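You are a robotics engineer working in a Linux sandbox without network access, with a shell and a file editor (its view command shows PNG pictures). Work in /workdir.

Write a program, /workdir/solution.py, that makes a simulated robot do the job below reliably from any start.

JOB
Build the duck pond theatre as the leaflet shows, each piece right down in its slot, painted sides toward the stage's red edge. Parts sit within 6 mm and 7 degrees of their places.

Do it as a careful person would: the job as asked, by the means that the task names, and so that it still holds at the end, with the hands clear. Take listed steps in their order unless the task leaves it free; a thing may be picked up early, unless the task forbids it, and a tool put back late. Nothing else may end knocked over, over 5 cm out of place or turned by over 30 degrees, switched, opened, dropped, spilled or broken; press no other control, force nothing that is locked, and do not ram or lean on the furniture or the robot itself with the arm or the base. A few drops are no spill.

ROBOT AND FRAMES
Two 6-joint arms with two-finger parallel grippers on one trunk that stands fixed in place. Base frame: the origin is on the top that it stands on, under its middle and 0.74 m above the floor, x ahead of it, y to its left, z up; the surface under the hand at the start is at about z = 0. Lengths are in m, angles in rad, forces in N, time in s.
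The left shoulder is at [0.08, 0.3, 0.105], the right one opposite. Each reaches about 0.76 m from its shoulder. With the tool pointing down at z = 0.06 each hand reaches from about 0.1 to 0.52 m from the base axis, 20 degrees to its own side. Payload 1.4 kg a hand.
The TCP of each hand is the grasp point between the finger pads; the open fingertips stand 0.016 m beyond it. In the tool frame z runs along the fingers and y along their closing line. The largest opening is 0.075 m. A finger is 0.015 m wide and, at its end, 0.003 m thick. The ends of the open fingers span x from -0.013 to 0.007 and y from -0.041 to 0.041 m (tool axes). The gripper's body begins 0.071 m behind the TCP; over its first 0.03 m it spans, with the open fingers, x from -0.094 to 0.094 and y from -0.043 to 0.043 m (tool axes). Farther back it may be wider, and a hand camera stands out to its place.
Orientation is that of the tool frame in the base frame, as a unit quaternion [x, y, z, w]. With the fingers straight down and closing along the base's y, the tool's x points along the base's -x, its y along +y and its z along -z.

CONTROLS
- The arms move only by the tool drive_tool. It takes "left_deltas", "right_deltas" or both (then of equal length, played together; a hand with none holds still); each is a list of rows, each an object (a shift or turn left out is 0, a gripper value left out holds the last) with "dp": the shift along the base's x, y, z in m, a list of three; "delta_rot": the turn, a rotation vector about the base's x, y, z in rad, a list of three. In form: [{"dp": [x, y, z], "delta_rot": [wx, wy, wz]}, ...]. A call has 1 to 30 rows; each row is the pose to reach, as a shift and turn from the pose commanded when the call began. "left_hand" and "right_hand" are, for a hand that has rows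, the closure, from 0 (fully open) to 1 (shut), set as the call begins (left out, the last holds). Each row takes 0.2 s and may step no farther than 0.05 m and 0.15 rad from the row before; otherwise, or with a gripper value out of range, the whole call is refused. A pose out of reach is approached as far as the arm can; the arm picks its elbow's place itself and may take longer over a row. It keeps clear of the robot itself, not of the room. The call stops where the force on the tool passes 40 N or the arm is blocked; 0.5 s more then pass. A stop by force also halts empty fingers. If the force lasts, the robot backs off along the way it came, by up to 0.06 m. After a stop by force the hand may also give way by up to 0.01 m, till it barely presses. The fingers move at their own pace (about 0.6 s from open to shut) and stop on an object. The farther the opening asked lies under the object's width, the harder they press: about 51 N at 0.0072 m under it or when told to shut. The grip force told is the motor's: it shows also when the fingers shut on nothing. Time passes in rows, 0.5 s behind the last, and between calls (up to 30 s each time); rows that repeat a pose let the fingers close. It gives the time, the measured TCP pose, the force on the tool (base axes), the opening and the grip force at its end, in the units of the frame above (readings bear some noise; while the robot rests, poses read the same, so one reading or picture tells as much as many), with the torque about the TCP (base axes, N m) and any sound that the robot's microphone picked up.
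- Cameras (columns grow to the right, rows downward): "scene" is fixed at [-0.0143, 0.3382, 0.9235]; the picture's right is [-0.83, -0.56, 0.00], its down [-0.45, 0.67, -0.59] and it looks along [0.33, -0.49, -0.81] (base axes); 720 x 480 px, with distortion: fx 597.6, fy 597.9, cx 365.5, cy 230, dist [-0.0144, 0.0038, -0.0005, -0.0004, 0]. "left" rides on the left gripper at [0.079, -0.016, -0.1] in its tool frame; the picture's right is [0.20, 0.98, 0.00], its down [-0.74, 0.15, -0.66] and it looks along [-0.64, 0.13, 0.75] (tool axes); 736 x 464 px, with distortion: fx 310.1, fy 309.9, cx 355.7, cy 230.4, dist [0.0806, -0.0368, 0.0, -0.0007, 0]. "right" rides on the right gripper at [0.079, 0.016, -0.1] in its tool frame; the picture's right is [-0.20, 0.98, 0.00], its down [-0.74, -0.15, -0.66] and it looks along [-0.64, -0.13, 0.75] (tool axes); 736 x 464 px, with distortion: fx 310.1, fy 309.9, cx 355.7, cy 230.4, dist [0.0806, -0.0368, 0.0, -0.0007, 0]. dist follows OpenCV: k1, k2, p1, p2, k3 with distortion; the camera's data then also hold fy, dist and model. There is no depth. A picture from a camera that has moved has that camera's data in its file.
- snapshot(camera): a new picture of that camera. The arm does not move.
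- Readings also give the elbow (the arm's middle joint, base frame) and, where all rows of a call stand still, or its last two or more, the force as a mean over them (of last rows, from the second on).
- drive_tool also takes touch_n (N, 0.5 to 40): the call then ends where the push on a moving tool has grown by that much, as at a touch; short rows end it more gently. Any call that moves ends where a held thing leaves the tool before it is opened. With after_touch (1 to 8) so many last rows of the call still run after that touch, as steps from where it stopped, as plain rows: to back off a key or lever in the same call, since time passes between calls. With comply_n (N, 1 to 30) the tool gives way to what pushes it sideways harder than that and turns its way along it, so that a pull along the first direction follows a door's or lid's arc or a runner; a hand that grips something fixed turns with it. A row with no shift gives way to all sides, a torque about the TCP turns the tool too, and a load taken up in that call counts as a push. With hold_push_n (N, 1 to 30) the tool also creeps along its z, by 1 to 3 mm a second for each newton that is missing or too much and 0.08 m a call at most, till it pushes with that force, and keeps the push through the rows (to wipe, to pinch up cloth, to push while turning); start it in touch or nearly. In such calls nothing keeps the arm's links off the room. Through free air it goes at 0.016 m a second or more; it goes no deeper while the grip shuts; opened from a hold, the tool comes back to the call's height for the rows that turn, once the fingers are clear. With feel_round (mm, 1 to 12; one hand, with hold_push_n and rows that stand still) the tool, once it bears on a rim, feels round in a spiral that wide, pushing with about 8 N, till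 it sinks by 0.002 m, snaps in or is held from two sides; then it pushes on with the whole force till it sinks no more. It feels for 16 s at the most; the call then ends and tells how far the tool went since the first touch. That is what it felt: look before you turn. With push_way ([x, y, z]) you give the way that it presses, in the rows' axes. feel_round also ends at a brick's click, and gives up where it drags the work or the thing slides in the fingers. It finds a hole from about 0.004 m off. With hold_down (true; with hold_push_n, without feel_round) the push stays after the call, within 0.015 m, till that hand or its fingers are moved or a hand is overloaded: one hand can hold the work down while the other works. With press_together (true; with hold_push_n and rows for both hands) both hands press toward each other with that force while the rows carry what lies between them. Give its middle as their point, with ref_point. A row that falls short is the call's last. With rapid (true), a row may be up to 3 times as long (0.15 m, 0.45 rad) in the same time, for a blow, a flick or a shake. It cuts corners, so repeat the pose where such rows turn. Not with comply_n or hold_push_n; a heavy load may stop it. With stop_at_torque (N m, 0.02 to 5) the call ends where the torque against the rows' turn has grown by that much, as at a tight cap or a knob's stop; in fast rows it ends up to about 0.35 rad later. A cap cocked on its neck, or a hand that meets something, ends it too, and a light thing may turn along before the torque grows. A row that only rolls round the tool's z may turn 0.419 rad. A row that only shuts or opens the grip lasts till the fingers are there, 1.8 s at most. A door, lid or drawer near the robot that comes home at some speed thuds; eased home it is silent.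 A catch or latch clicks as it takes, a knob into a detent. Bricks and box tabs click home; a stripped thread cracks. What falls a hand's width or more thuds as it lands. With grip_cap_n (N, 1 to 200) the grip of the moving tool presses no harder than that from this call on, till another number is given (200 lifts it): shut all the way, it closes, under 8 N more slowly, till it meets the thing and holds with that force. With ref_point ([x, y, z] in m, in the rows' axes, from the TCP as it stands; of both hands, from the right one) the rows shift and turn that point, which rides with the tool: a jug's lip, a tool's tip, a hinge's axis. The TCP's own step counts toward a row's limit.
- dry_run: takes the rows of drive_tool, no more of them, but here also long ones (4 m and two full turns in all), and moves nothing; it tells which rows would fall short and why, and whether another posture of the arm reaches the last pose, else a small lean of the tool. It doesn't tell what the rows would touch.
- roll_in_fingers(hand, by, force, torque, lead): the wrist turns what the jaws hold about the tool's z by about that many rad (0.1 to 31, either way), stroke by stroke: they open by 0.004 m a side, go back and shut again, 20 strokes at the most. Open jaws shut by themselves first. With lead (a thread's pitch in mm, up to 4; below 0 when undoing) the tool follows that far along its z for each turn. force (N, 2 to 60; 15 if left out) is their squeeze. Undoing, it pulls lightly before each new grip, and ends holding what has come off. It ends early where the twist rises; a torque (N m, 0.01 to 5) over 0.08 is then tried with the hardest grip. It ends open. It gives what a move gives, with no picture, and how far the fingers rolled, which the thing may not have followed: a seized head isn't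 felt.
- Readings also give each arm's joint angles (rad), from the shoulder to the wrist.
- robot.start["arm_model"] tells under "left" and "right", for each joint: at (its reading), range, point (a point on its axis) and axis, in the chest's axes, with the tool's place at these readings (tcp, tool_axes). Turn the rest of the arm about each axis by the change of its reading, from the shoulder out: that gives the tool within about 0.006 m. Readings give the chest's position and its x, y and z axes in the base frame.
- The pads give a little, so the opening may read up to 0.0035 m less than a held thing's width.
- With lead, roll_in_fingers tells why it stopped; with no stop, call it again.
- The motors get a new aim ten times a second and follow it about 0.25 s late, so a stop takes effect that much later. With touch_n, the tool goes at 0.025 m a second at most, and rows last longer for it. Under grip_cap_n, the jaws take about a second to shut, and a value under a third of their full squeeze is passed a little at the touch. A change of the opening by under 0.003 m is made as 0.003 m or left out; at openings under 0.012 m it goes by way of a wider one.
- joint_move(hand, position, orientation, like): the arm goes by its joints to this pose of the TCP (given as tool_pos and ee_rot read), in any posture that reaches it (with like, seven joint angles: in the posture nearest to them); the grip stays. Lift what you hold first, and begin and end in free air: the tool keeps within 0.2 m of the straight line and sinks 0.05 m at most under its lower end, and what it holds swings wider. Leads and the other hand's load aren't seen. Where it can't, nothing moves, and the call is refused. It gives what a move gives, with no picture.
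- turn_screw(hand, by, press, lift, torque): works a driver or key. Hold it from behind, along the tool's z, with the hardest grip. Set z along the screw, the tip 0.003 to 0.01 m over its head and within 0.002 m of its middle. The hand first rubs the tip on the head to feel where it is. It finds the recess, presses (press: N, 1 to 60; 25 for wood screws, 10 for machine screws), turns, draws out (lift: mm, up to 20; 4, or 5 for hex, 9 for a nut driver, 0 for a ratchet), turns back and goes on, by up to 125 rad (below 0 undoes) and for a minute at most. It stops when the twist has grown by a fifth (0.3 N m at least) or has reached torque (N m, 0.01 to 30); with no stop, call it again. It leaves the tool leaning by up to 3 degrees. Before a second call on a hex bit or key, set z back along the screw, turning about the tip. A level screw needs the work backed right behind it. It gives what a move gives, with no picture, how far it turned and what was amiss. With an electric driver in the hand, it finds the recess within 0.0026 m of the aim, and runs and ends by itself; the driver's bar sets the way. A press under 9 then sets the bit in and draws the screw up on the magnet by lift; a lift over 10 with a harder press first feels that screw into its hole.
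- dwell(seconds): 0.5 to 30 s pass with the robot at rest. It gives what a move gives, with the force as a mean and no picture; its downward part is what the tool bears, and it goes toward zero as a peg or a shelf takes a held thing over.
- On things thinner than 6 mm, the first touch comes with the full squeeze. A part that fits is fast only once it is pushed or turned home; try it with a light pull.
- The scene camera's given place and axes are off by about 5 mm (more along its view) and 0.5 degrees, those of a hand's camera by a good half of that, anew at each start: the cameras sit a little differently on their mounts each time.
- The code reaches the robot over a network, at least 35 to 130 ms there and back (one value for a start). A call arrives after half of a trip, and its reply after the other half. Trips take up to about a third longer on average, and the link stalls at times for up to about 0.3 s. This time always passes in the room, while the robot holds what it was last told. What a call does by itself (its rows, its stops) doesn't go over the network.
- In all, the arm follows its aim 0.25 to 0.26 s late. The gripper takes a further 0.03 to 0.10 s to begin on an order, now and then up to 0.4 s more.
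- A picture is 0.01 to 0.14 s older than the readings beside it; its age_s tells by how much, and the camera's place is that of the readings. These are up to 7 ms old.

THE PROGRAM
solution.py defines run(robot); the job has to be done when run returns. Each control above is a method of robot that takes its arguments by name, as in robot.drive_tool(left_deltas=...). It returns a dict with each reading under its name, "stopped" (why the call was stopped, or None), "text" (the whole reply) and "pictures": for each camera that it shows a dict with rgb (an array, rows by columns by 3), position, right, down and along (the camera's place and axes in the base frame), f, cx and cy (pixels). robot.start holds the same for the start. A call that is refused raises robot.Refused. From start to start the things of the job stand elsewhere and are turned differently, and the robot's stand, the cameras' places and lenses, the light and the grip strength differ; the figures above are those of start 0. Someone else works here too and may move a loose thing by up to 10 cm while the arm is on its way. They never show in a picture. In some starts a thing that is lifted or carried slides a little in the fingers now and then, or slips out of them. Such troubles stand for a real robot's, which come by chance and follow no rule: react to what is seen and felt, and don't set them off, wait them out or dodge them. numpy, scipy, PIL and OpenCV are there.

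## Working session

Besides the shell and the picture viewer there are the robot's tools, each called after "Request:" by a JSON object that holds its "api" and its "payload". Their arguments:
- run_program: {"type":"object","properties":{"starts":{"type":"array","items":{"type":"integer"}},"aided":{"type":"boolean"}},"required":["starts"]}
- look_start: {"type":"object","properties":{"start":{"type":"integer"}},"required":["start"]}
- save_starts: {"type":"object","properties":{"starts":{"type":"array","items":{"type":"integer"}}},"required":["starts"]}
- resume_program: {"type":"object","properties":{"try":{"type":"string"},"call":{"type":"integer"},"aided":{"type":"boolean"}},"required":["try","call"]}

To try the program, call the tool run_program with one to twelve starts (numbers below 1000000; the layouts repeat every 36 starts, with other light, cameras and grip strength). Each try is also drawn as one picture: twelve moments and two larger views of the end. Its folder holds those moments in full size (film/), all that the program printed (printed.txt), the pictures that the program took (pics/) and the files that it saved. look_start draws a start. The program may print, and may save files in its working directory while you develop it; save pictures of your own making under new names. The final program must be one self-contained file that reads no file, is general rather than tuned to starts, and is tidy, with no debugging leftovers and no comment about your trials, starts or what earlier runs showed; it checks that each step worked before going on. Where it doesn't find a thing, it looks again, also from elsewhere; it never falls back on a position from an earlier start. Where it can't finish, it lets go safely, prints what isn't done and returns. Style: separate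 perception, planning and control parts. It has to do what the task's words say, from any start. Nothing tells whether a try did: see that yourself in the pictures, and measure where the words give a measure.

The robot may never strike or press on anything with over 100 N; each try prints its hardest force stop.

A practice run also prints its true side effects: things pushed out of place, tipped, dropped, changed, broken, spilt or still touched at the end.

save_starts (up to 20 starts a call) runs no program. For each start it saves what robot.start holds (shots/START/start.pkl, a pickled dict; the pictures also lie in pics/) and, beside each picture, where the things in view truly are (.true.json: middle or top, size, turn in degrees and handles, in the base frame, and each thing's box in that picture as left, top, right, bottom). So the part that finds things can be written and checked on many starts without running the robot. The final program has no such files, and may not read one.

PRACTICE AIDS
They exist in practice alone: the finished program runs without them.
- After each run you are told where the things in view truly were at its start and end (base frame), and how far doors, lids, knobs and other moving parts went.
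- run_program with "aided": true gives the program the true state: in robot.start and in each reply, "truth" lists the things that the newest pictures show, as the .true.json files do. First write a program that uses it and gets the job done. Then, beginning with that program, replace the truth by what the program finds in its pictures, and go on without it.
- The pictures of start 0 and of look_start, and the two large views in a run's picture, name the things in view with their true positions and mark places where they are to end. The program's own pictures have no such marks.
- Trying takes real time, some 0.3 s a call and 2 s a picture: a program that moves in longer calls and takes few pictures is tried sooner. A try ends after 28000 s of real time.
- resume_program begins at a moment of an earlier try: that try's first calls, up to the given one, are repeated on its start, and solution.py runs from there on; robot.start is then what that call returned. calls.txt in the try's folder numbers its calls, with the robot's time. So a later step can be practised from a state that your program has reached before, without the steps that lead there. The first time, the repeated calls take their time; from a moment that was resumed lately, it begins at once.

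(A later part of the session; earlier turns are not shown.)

View /workdir/pics/a6.png

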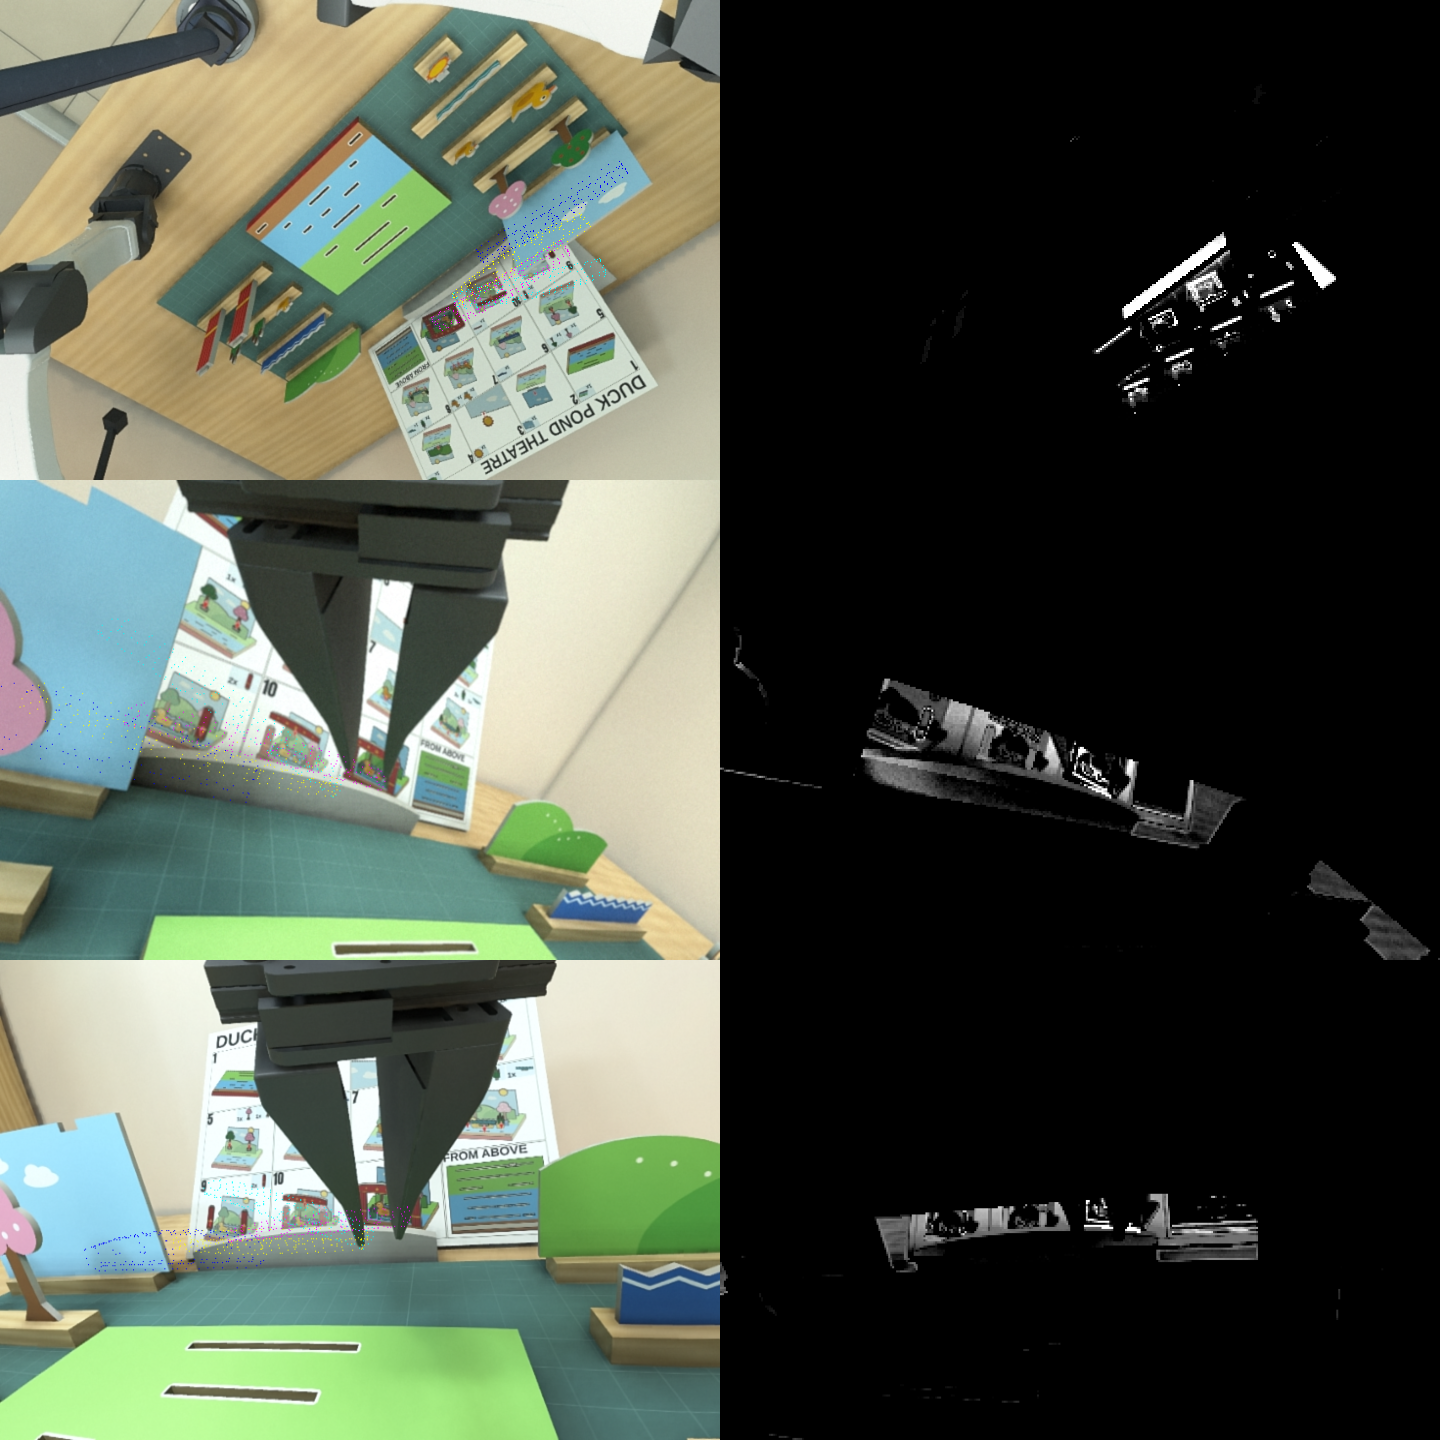

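```bash
cd /workdir; wc -l src/*.py; cat src/p0_head.py src/p1_geometry.py src/p2_kit.py
```

```text
    21 src/p0_head.py
   264 src/p1_geometry.py
   177 src/p2_kit.py
   130 src/p3_robot.py
   275 src/p4_edges.py
   151 src/p4b_finder.py
   153 src/p5_belief.py
   343 src/p6_eyes.py
   458 src/p7_plan.py
   164 src/p8_control.py
   482 src/p9_job.py
  2618 total
"""Builds the duck pond theatre with two arms, guided by the hand cameras.

Parts: geometry, the kit's model, the robot's model, perception, planning, control, the job.
Lengths are in metres unless a table says millimetres; poses are 4 x 4 matrices.
"""
import collections
import contextlib
import functools
import itertools

import cv2
import numpy as np
from scipy.linalg import block_diag
from scipy.ndimage import minimum_filter1d
from scipy.spatial.distance import cdist
from scipy.spatial.transform import Rotation

MM = 0.001
UP = np.array([0, 0, 1.0])
SIDE_LIGHT = 0.68
HANDS = ("left", "right")
# ======================================================================================
# Geometry
# ======================================================================================


def turn(vector):
    return cv2.Rodrigues(np.asarray(vector, float))[0]


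def turn_vector(matrix):
    m = matrix
    sines = np.array([m[2, 1] - m[1, 2], m[0, 2] - m[2, 0], m[1, 0] - m[0, 1]]) / 2
    sine, cosine = np.linalg.norm(sines), (m[0, 0] + m[1, 1] + m[2, 2] - 1) / 2
    if cosine < -0.9:
        return Rotation.from_matrix(m[:3, :3]).as_rotvec()
    return sines * (np.arctan2(sine, cosine) / sine if sine > 1e-12 else 1)


def about(axis, angle):
    """Rotations about one of the three axes, for one angle or an array of them."""
    matrix = np.zeros(np.shape(angle) + (3, 3))
    i, j = (axis + 1) % 3, (axis + 2) % 3
    matrix[..., axis, axis] = 1
    matrix[..., i, i] = matrix[..., j, j] = np.cos(angle)
    matrix[..., j, i] = np.sin(angle)
    matrix[..., i, j] = -matrix[..., j, i]
    return matrix


def pose(position=(0, 0, 0), rotation=np.eye(3)):
    matrix = np.zeros(np.broadcast_shapes(np.shape(position)[:-1], np.shape(rotation)[:-2]) + (4, 4))
    matrix[..., :3, :3], matrix[..., :3, 3], matrix[..., 3, 3] = rotation, position, 1
    return matrix


def inverse(frame):
    back = np.swapaxes(frame[..., :3, :3], -1, -2)
    return pose(-(back @ frame[..., :3, 3:])[..., 0], back)


def carry(frame, points):
    """The points of a frame (or of each of a stack of frames) in outer axes."""
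    shift = frame[..., None, :3, 3] if frame.ndim > 2 else frame[:3, 3]
    return np.asarray(points, float) @ np.swapaxes(frame[..., :3, :3], -1, -2) + shift


def nudged(frame, step):
    """The frame shifted by step[:3] and turned about its own origin by step[3:], in outer axes."""
    return pose(frame[:3, 3] + step[:3], turn(step[3:6]) @ frame[:3, :3])


def shifted(frame, shift):
    return pose(frame[..., :3, 3] + shift, frame[..., :3, :3])


def difference(frame, reference):
    """The step that nudges reference into frame."""
    return np.r_[frame[:3, 3] - reference[:3, 3], turn_vector(frame[:3, :3] @ reference[:3, :3].T)]


def swung(covariance, arm):
    """The covariance of a frame's step, given that of a pivot from which it lies at this offset."""
    lever = np.eye(6)
    lever[:3, 3:] = np.cross(arm, np.eye(3))
    return lever @ covariance @ lever.T


def spread(*deviations):
    return np.diag(np.square(np.hstack(deviations).astype(float)))


def unit(v):
    return v / np.maximum(np.linalg.norm(v, axis=-1, keepdims=True), 1e-12)


def rectangle(u0, u1, v0, v1):
    return [(u0, v0), (u1, v0), (u1, v1), (u0, v1)]


def ellipse(u, v, width, height=None):
    height = height or width
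    angles = np.linspace(0, 2 * np.pi, int(10 * np.sqrt(max(width, height))), endpoint=False)
    return np.c_[u + width * np.cos(angles), v + height * np.sin(angles)]


def star(u, v, outer, inner, tips, first):
    angles = np.radians(first) + np.arange(2 * tips) * np.pi / tips
    return np.tile([outer, inner], tips)[:, None] * np.c_[np.cos(angles), np.sin(angles)] + (u, v)


def merged(outlines, within=rectangle(-150, 150, 0, 150)):
    """The outline of several overlapping ones, cut to a rectangle."""
    fine = 16
    low = np.maximum(np.vstack(outlines).min(0), np.min(within, 0))
    high = np.minimum(np.vstack(outlines).max(0), np.max(within, 0))
    image = np.zeros(np.rint((high - low) * fine).astype(int)[::-1] + 1, np.uint8)
    for outline in outlines:
        cv2.fillPoly(image, [np.rint((np.array(outline) - low) * fine).astype(np.int32)], 1)
    contour = max(cv2.findContours(image, cv2.RETR_EXTERNAL, cv2.CHAIN_APPROX_SIMPLE)[0], key=cv2.contourArea)
    return cv2.approxPolyDP(contour, 0.1 * fine, True)[:, 0] / fine + low


def sampled(lines, spacing):
    """Points along straight lines, the lines' directions, and two normals for each: those of the facets that meet
    in a line which shows only as a silhouette, or that of the face which a line is painted on."""
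    points, directions, facets = [], [], []
    for a, b, *normals in lines:
        count = max(1, int(np.linalg.norm(b - a) / spacing))
        points.append(a + (b - a) * ((np.arange(count) + 0.5) / count)[:, None])
        directions.append(np.tile(unit(b - a), (count, 1)))
        facets.append(np.tile(normals or np.zeros((2, 3)), (count, 1, 1)))
    return np.vstack(points), np.vstack(directions), np.vstack(facets)


def lit(normals, up):
    """The share of a colour that faces show, in light from above."""
    return (SIDE_LIGHT + (1 - SIDE_LIGHT) * (normals @ up))[:, None]


class Wedge:
    """A solid of one colour between two level rectangles, each given as z, x from and to, y from and to (mm)."""

    def __init__(self, first, second, colour):
        self.corners = np.array([[(x, y, z) for x, y in rectangle(*box)] for z, *box in (first, second)]) * MM
        a, b = self.corners
        normals = unit(np.r_[np.cross(np.roll(a, -1, 0) - a, b - a), [(0, 0, 1), (0, 0, 1)]])
        anchors = np.r_[a, a[:1], b[:1]]
        self.normals = normals * np.sign((normals * (anchors - self.corners.mean((0, 1)))).sum(1))[:, None]
        self.levels = (self.normals * anchors).sum(1)
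        self.colour = np.array(colour, float)

    def distance(self, points):
        return (points @ self.normals.T - self.levels).max(-1)

    def cast(self, origin, rays, shrink, up):
        slopes = rays @ self.normals.T
        steps = (self.levels - shrink - self.normals @ origin) / np.where(np.abs(slopes) < 1e-9, 1e-9, slopes)
        entries = np.where(slopes <= -1e-9, steps, 0)
        hit = np.flatnonzero(entries.max(1) < np.where(slopes > -1e-9, steps, np.inf).min(1))
        return hit, entries[hit].max(1), self.colour * lit(self.normals[entries[hit].argmax(1)], up)

    def edges(self, spacing):
        a, b = self.corners
        return sampled([*zip(a, np.roll(a, 1, 0)), *zip(b, np.roll(b, 1, 0)), *zip(a, b)], spacing)


class Prism:
    """An outline (mm) drawn out along one axis, with paint on one of its two faces.

    Upright prisms have their outline in y and z and their paint toward -x; flat ones have it in x and y
    and their paint on top. The odd colour is that of an upright one's back, or of a flat one's side toward -x.
    A decal is an outline with a colour.
    """
    CELL = 0.25 * MM
    BORDER = 40

    def __init__(self, outline, depth, paint, side, odd=None, decals=(), flat=False):
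        self.outline = np.array(outline, float) * MM
        if cv2.contourArea(np.float32(outline), True) < 0:
            self.outline = self.outline[::-1]
        ways = unit(np.roll(self.outline, -1, 0) - self.outline)
        self.normals = np.c_[ways[:, 1], -ways[:, 0], np.zeros(len(ways))]
        self.axes = [0, 1, 2] if flat else [1, 2, 0]
        self.low = np.r_[self.outline.min(0), depth[0] * MM]
        self.high = np.r_[self.outline.max(0), depth[1] * MM]
        self.flat = flat
        self.is_box = len(outline) == 4
        self.decals = [np.array(shape, float) * MM for shape, _ in decals]
        self.colours = np.array([side, side if odd is None else odd, paint] + [c for _, c in decals], float)
        self.cell = max(self.CELL, (self.high - self.low)[:2].max() / 1100)
        self.corner = self.low[:2] - self.BORDER * self.cell
        size = np.ceil((self.high[:2] - self.corner) / self.cell).astype(int) + self.BORDER
        inside = self._filled(np.zeros(size[::-1], np.uint8), self.outline, 1)
        self.field = self.cell * (cv2.distanceTransform(1 - inside, cv2.DIST_L2, 5)
                                  - cv2.distanceTransform(inside, cv2.DIST_L2, 5) + inside)
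        self.painting = np.full(size[::-1], 2, np.uint8)
        for index, shape in enumerate(self.decals):
            self._filled(self.painting, shape, 3 + index)

    def _filled(self, image, shape, value):
        return cv2.fillPoly(image, [np.round((shape - self.corner) / self.cell * 16).astype(np.int32)], value, shift=4)

    def _cells(self, points):
        cells = np.rint((points[..., :2] - self.corner) / self.cell).astype(int)
        return np.clip(cells[..., 1], 0, self.field.shape[0] - 1), np.clip(cells[..., 0], 0, self.field.shape[1] - 1)

    def _outer(self, local):
        points = np.empty_like(local)
        points[..., self.axes] = local
        return points

    def distance(self, points):
        local = points[..., self.axes]
        beyond = np.maximum(self.low - local, local - self.high)
        across = np.hypot(np.maximum(beyond[..., 0], 0), np.maximum(beyond[..., 1], 0))
        across = np.where(across > 0, across, beyond[..., :2].max(-1))
        if not self.is_box:
            across = np.maximum(across, self.field[self._cells(local)])
        along = beyond[..., 2]
        return np.hypot(np.maximum(across, 0), np.maximum(along, 0)) + np.minimum(np.maximum(across, along), 0)

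    def cast(self, origin, rays, shrink, up):
        """Which rays hit, how far out, and the colour there."""
        origin, rays = origin[self.axes], rays[:, self.axes]
        rays = np.where(np.abs(rays) < 1e-9, 1e-9, rays)
        first, second = (self.low + shrink - origin) / rays, (self.high - shrink - origin) / rays
        entries = np.minimum(first, second)
        hit = np.flatnonzero(np.maximum(entries.max(1), 0) < np.maximum(first, second).min(1))
        if len(hit) == 0:
            return hit, np.zeros(0), np.zeros((0, 3))
        rays, enter, leave = rays[hit], entries[hit, 2], np.maximum(first, second)[hit, 2]
        face = (enter > 0) & (self.field[self._cells(origin + enter[:, None] * rays)] <= -shrink)
        face &= entries[hit].argmax(1) == 2
        corners = self.outline - shrink * unit(self.normals + np.roll(self.normals, 1, 0))[:, :2] - origin[:2]
        sides = rays[:, :2] @ (corners[:, ::-1] * (1, -1)).T
        slopes = rays @ self.normals.T
        steps = (corners * self.normals[:, :2]).sum(1) / np.minimum(slopes, -1e-9)
        crossing = (sides * np.roll(sides, -1, 1) <= 0) & (slopes < 0) & (steps > 0)
        steps = np.where(crossing & (steps >= enter[:, None] - 1e-4) & (steps <= leave[:, None]), steps, np.inf)
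        near = np.where(face, enter, steps.min(1))
        kept = np.isfinite(near)
        face, rays, near, facet = face[kept], rays[kept], near[kept], steps[kept].argmin(1)
        painted = face & ((rays[:, 2] < 0) == self.flat)
        odd = self.normals[facet, 0] < -0.5 if self.flat else face
        colours = self.colours[np.where(painted, self.painting[self._cells(origin + near[:, None] * rays)], odd.astype(int))]
        light = lit(np.where(face[:, None], -np.sign(rays) * (0, 0, 1), self.normals[facet]), up[self.axes])
        return hit[kept], near, colours * (1 if self.flat else light / np.where(face[:, None], SIDE_LIGHT, 1))

    def edges(self, spacing):
        """Points on the edges and the decals' borders."""
        painted = (self.high[2],) if self.flat else (self.low[2], (0, 0, -1), (0, 0, 0))
        loops = [(self.outline, self.low[2]), (self.outline, self.high[2])] + [(decal, *painted) for decal in self.decals]
        lines = [(np.r_[a, w], np.r_[b, w], *normals) for loop, w, *normals in loops for a, b in zip(loop, np.roll(loop, -1, 0))]
        across = [(np.r_[corner, self.low[2]], np.r_[corner, self.high[2]]) + ((a, b) if a @ b > 0.8 else ())
                  for corner, a, b in zip(self.outline, self.normals, np.roll(self.normals, 1, 0))]
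        parts = zip(sampled(lines, spacing), sampled(across, spacing if self.flat else spacing / 2))
        return [self._outer(np.vstack(part)) for part in parts]


class Shape:
    """A rigid thing made of prisms and wedges. Its handle is the prism by whose faces it is pinched."""
    SPACING = 1.5 * MM

    def __init__(self, solids, handle=None):
        self.solids, self.handle = solids, handle or solids[0]
        edges = [solid.edges(self.SPACING) for solid in solids]
        self.points, self.directions, self.facets = map(np.vstack, zip(*edges))
        self.boxes = [(points.min(0), points.max(0)) for points, _, _ in edges]
        self.rank = (np.arange(len(self.points)) * 0.6180339887) % 1
        self.low, self.high = self.points.min(0), self.points.max(0)

    def some(self, count):
        """So many points on its edges."""
        return self.points[self.rank < count / len(self.rank)]

    def distance(self, points):
        return np.min([solid.distance(points) for solid in self.solids], axis=0)


class Body:
    """A shape at a pose in the board's frame."""

    def __init__(self, shape, frame):
        self.shape, self.pose = shape, frame
# ======================================================================================
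# The kit. All in mm. The board's frame: origin on the table under the stage's middle, x toward the back.
# A piece's frame: origin where its shoulder meets the middle of its tab, painted face toward -x.
# ======================================================================================

TABLE, WALL, DARK = (225, 195, 135), (205, 192, 175), (70, 70, 66)
MAT, WOOD, WOOD_SIDE = (85, 128, 115), (232, 208, 150), (135, 118, 80)
WHITE, HOLE, CARD_EDGE, CARD_BACK = (235, 235, 225), (70, 62, 48), (205, 205, 195), (120, 118, 105)
GRASS, POND, BANK, RED, YELLOW = (170, 225, 110), (155, 215, 250), (220, 160, 100), (175, 50, 45), (215, 170, 30)
BROWN, ORANGE = (110, 72, 42), (228, 112, 38)
TABLE_REACH = np.array([450, 650])
MAT_TOP, RACK_TOP, STAGE_TOP, TAB_DEPTH = 9, 24, 29, 13
SLOT_WIDTH, PILLAR_HEIGHT, NOTCH_DEPTH, HOOK_LENGTH = 4.4, 128, 8, 15.5
SLOT_PLAY = 0.06  # rad that a card can lean either way in its slot
LEAFLET_LEAN = np.radians(30)


def tab(length, root=0, end=-TAB_DEPTH):
    half, knee = length / 2, end + 3 * np.sign(root - end)
    full, tip = (-2, 2, -half, half), (-0.7, 0.7, 1.3 - half, half - 1.3)
    return [Wedge((root, *full), (knee, *full), CARD_EDGE), Wedge((knee, *full), (end, *tip), CARD_EDGE)]


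def card(outline, paint, decals, tab_length):
    return Shape([Prism(outline, (-2, 2), paint, CARD_EDGE, CARD_BACK, decals)] + tab(tab_length))


def sky_shape():
    outline = [(105, 0), (105, 140), (-42, 140), (-42, 132), (-62, 132), (-62, 140), (-105, 140), (-105, 0)]
    cloud = merged([ellipse(0, 20, 22, 7.5), ellipse(6, 26, 10, 8), ellipse(-8, 25, 8.5, 6)]) - (0, 20)
    return card(outline, (150, 205, 235), [(cloud + (57, 112), WHITE), (cloud + (1, 96), WHITE)], 100)


def hill_shape():
    light, dark, frame = ellipse(49.5, 0, 89.5, 76), ellipse(-50, 0, 94, 58), rectangle(-103, 103, 0, 90)
    dots = [(ellipse(y, z, 2), WHITE) for y, z in ((48, 62), (30, 58), (12, 50), (2, 38), (-14, 42), (-32, 47))]
    return card(merged([light, dark], frame), (120, 185, 80), [(merged([dark], frame), (85, 155, 65))] + dots, 76)


def tree_shape(crown_colour, dot_colour):
    trunk = [(17.4, 0), (7, 13), (6, 62), (-6, 62), (-7, 13), (-17.4, 0)]
    crown = [ellipse(14.5, 70, 17.2), ellipse(-14.5, 70, 17.2), ellipse(0, 88, 21.8)]
    dots = [(ellipse(y, z, 2.7), dot_colour) for y, z in ((9, 98), (-8, 96), (6, 84), (18, 70), (-2, 68), (-17, 73))]
    return card(merged([trunk] + crown), BROWN, [(merged(crown), crown_colour)] + dots, 28)


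def wave_shape(crests, height, paint, tab_length):
    top = np.c_[11.0 * np.arange(-crests + 1, crests), height - 5 * (np.arange(2 * crests - 1) % 2)]
    foam = np.r_[top - (0, 4.8), top[::-1] - (0, 7.0)]
    return card(np.r_[top, [(top[-1, 0], 0), (top[0, 0], 0)]], paint, [(foam, (190, 210, 215))], tab_length)


def duck_shape(scale, tab_length):
    head, beak = ellipse(13.5, 41.9, 14.2), ellipse(29, 40.5, 9.2, 3.9)
    outline = merged([ellipse(-0.9, 14.3, 27.7, 18.5), head, beak, [(-18.7, 27), (-34, 37), (-27.7, 13), (-18.7, 13)]])
    decals = [(merged([beak], rectangle(27.2, 45, 0, 60)), ORANGE), (ellipse(-5.2, 16, 14.7, 8.2), (180, 125, 20)),
              (ellipse(16.6, 45.3, 5.1), WHITE), (ellipse(17.9, 45, 2.6), DARK)]
    return card(outline * scale, YELLOW, [(shape * scale, colour) for shape, colour in decals], tab_length)


def reed_shape():
    heads = [ellipse(10, 35, 4.1, 9), ellipse(-10, 35, 4.1, 9), ellipse(0, 49, 4.1, 9)]
    stalks = [[(12.8, 0), (14.6, 25.8), (-14.6, 25.8), (-12.8, 0)], rectangle(-3.2, 3.2, 20, 44), rectangle(8, 12, 20, 30),
              rectangle(-12, -8, 20, 30)]
    return card(merged(stalks + heads), (62, 130, 58), [(head, BROWN) for head in heads], 13)


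def sun_shape():
    """Its origin is where its hook rests on an edge. It is pinched by its face and its hook."""
    disc = Prism(star(0, 0, 21, 17.2, 12, 15), (-5.4, -2.4), ORANGE, CARD_EDGE, CARD_BACK, [(ellipse(0, 0, 14.6), (240, 200, 25))])
    hook = [Wedge((0, -2.4, 5.4, -9, 9), (12, -2.4, 5.4, -9, 9), CARD_EDGE),
            Wedge((0, 2.4, 5.4, -9, 9), (-12.5, 2.4, 5.4, -9, 9), CARD_EDGE),
            Wedge((-12.5, 2.4, 5.4, -9, 9), (-HOOK_LENGTH, 3.4, 4.4, -9, 9), CARD_EDGE)]
    return Shape([disc] + hook, Prism(rectangle(-9, 9, -12.5, 12), (-5.4, 5.4), ORANGE, CARD_EDGE))


def pillar_shape():
    bands = [(rectangle(-18, 18, 0, 5), YELLOW), (rectangle(-18, 18, 44, 50), YELLOW)]
    shaft = Prism(rectangle(-18, 18, 0, PILLAR_HEIGHT), (-5, 5), RED, CARD_EDGE, CARD_BACK, bands)
    return Shape([shaft] + tab(22) + tab(22, PILLAR_HEIGHT, PILLAR_HEIGHT + 10))


def arch_shape():
    """Its origin is the middle of its underside."""
    y = np.linspace(-128, 128, 25)
    outline = np.r_[np.c_[y, 39.3 - 13 * (y / 128) ** 2], [(128, 0), (-128, 0)]]
    stars = [(star(y, 18.7, r, 0.45 * r, 5, 90), YELLOW) for y, r in ((0, 11), (45, 9), (-45, 9), (90, 7), (-90, 7))]
    return Shape([Prism(outline, (-6.5, 6.5), RED, CARD_EDGE, CARD_BACK, [(rectangle(-128, 128, 0, 4), YELLOW)] + stars)])


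class Part:
    """A part of the kit: its place in the racks, its seat in the theatre, and half the span of its tabs.

    Its gate is the height over the seat at which it may first catch, and it passes there best at an offset in x.
    It goes in leaning forward by so many rad, and so many more for each mm of height, to spare the wrist or a neighbour.
    """

    def __init__(self, name, shape, rack, seat, span, gate=TAB_DEPTH, offset=0, rests_on=(), lean=(0, 0)):
        self.name, self.shape, self.rests_on, self.lean = name, shape, rests_on, lean
        self.rack, self.seat = pose(np.r_[rack, RACK_TOP][:3] * MM), pose(np.r_[seat, STAGE_TOP][:3] * MM)
        self.span, self.gate, self.offset = span * MM, gate * MM, offset * MM
        self.hangs, self.stands = len(rests_on) == 1, len(rests_on) == 2
        self.carrier = rests_on[0] if self.hangs else "stage"

    def way_in(self, height, offset=0.0):
        """Its pose at this height on the way in, in the frame of its seat."""
        lean = self.lean[0] + self.lean[1] * np.clip(height / MM - NOTCH_DEPTH, 0, 22)
        return pose((offset, 0, 0), about(1, -lean)) @ pose((0, 0, height))


def kit_list():
    """In the leaflet's order."""
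    duckling, reed, pillar = duck_shape(0.583, 18), reed_shape(), pillar_shape()
    return [
        Part("sky", sky_shape(), (182, 267), (82, 0), 50, lean=(0.05, 0)),
        Part("sun", sun_shape(), (-81, 267, 59), (82, -52, STAGE_TOP + 132), 9, 23, -1.8, ["sky"], (0.05, 0.005)),
        Part("hill", hill_shape(), (182, -267), (54, 0), 38, lean=(0.05, 0)),
        Part("apple tree", tree_shape((50, 125, 58), (190, 55, 45)), (112, 322), (26, 66), 14),
        Part("cherry tree", tree_shape((215, 150, 175), WHITE), (112, 212), (26, -66), 14),
        Part("long wave", wave_shape(9, 30, (45, 88, 145), 58), (112, -267), (-2, 0), 29, lean=(0.05, 0)),
        Part("mother duck", duck_shape(1, 30), (42, 318.7), (-30, 42), 15),
        Part("first duckling", duckling, (42, 204.4), (-30, -16), 9),
        Part("second duckling", duckling, (42, -205.6), (-30, -60), 9),
        Part("left reed", reed, (42, -275), (-58, 76), 6.5),
        Part("right reed", reed, (42, -340), (-58, -76), 6.5),
        Part("short wave", wave_shape(6, 17, (48, 130, 130), 44), (-23, 267), (-58, 0), 22),
        Part("left pillar", pillar, (-23, -222), (-84, 108), 11),
        Part("right pillar", pillar, (-23, -312), (-84, -108), 11),
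        Part("arch", arch_shape(), (162, 0, MAT_TOP), (-84, 0, STAGE_TOP + PILLAR_HEIGHT), 108, 10, 0, ["left pillar", "right pillar"]),
    ]


def stage_shape(kit):
    slots = [(*part.seat[:2, 3] / MM, 2 * part.span / MM + 1) for part in kit if not part.rests_on]
    decals = [(rectangle(12, 98, -130, 130), GRASS), (rectangle(-98, -70, -130, 130), BANK)]
    for rim, colour in ((1.4, WHITE), (0, HOLE)):
        half = SLOT_WIDTH / 2 + rim
        decals += [(rectangle(x - half, x + half, y - size / 2 - rim, y + size / 2 + rim), colour) for x, y, size in slots]
    return Shape([Prism(rectangle(-98.5, 98, -130, 130), (MAT_TOP, STAGE_TOP), POND, (110, 95, 65), (140, 48, 42), decals, True)])


def board_shape():
    """The mat, the racks and the sun's holder."""
    blocks = [rectangle(x - 11, x + 11, y - 95, y + 95) for x in (182, 112, 42, -23) for y in (267, -267)]
    blocks.append(rectangle(-96, -66, 237, 297))
    holder = Wedge((RACK_TOP, -83, -79, 251, 283), (59, -83, -79, 251, 283), CARD_EDGE)
    return Shape([Prism(rectangle(-113, 207, -380, 380), (0, MAT_TOP), MAT, (170, 145, 100), flat=True), holder]
                 + [Prism(block, (MAT_TOP, RACK_TOP), WOOD, WOOD_SIDE, flat=True) for block in blocks])


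def leaflet_shape():
    """With the boldest patches of its print. Its origin is where the plane of its face meets the table."""
    green, blue, red = (85, 130, 55), (75, 120, 150), (110, 50, 50)
    patches = [(rectangle(-196.7, -105.7, 55.3, 85.7), green), (rectangle(-196.7, -105.7, 26, 55.3), blue),
               ([(176.3, 244.7), (105, 231.3), (113.7, 219), (186.3, 231.3)], green),
               ([(186.3, 231.3), (113.7, 219), (123.7, 207.3), (196, 219)], blue),
               ([(196, 219), (123.7, 207.3), (124.3, 199.7), (196.7, 213.3)], red),
               ([(64.3, 251.7), (25, 244.3), (25.7, 220.3), (63.7, 227.3)], blue),
               ([(-0.7, 226), (-74, 212.7), (-74, 188.7), (-0.7, 188.7)], (135, 165, 180)),
               ([(-7, 75.7), (-33.3, 75), (-56.7, 70.7), (-76.7, 62.7), (-76.3, 17.7), (-6, 29.7)], red)]
    return Shape([Prism(rectangle(-210, 210, 6, 306), (0, 10), (200, 205, 200), WHITE, decals=patches)])


def room_shape(leaflet_reach):
    """What the arms keep away from besides the kit: the table, the walls, the shelves and, as long as the leaflet
    is not found, all the room that it may take."""
    blocks = [((-900, 900, -1200, 1200), (-100, 0)), ((440, 700, -1200, 1200), (0, 1000)),
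              ((-900, 700, -900, -635), (0, 1000)), ((130, 700, 580, 1500), (0, 1000))]
    leaflet = Wedge((0, 220, 500, -330, 310), (280, 370, 500, -330, 310), WALL)
    return Shape([Wedge((low, *box), (high, *box), WALL) for box, (low, high) in blocks] + [leaflet] * leaflet_reach)


def trunk_shape():
    """The robot's mast, its head and its shoulders, in its base frame."""
    blocks = [((-65, 65, -65, 65), (0, 800)), ((-50, 250, -70, 70), (580, 780))]
    blocks += [((5, 115, y - 55, y + 55), (0, 150)) for y in (300, -300)]
    return Shape([Wedge((low, *box), (high, *box), DARK) for box, (low, high) in blocks])
```

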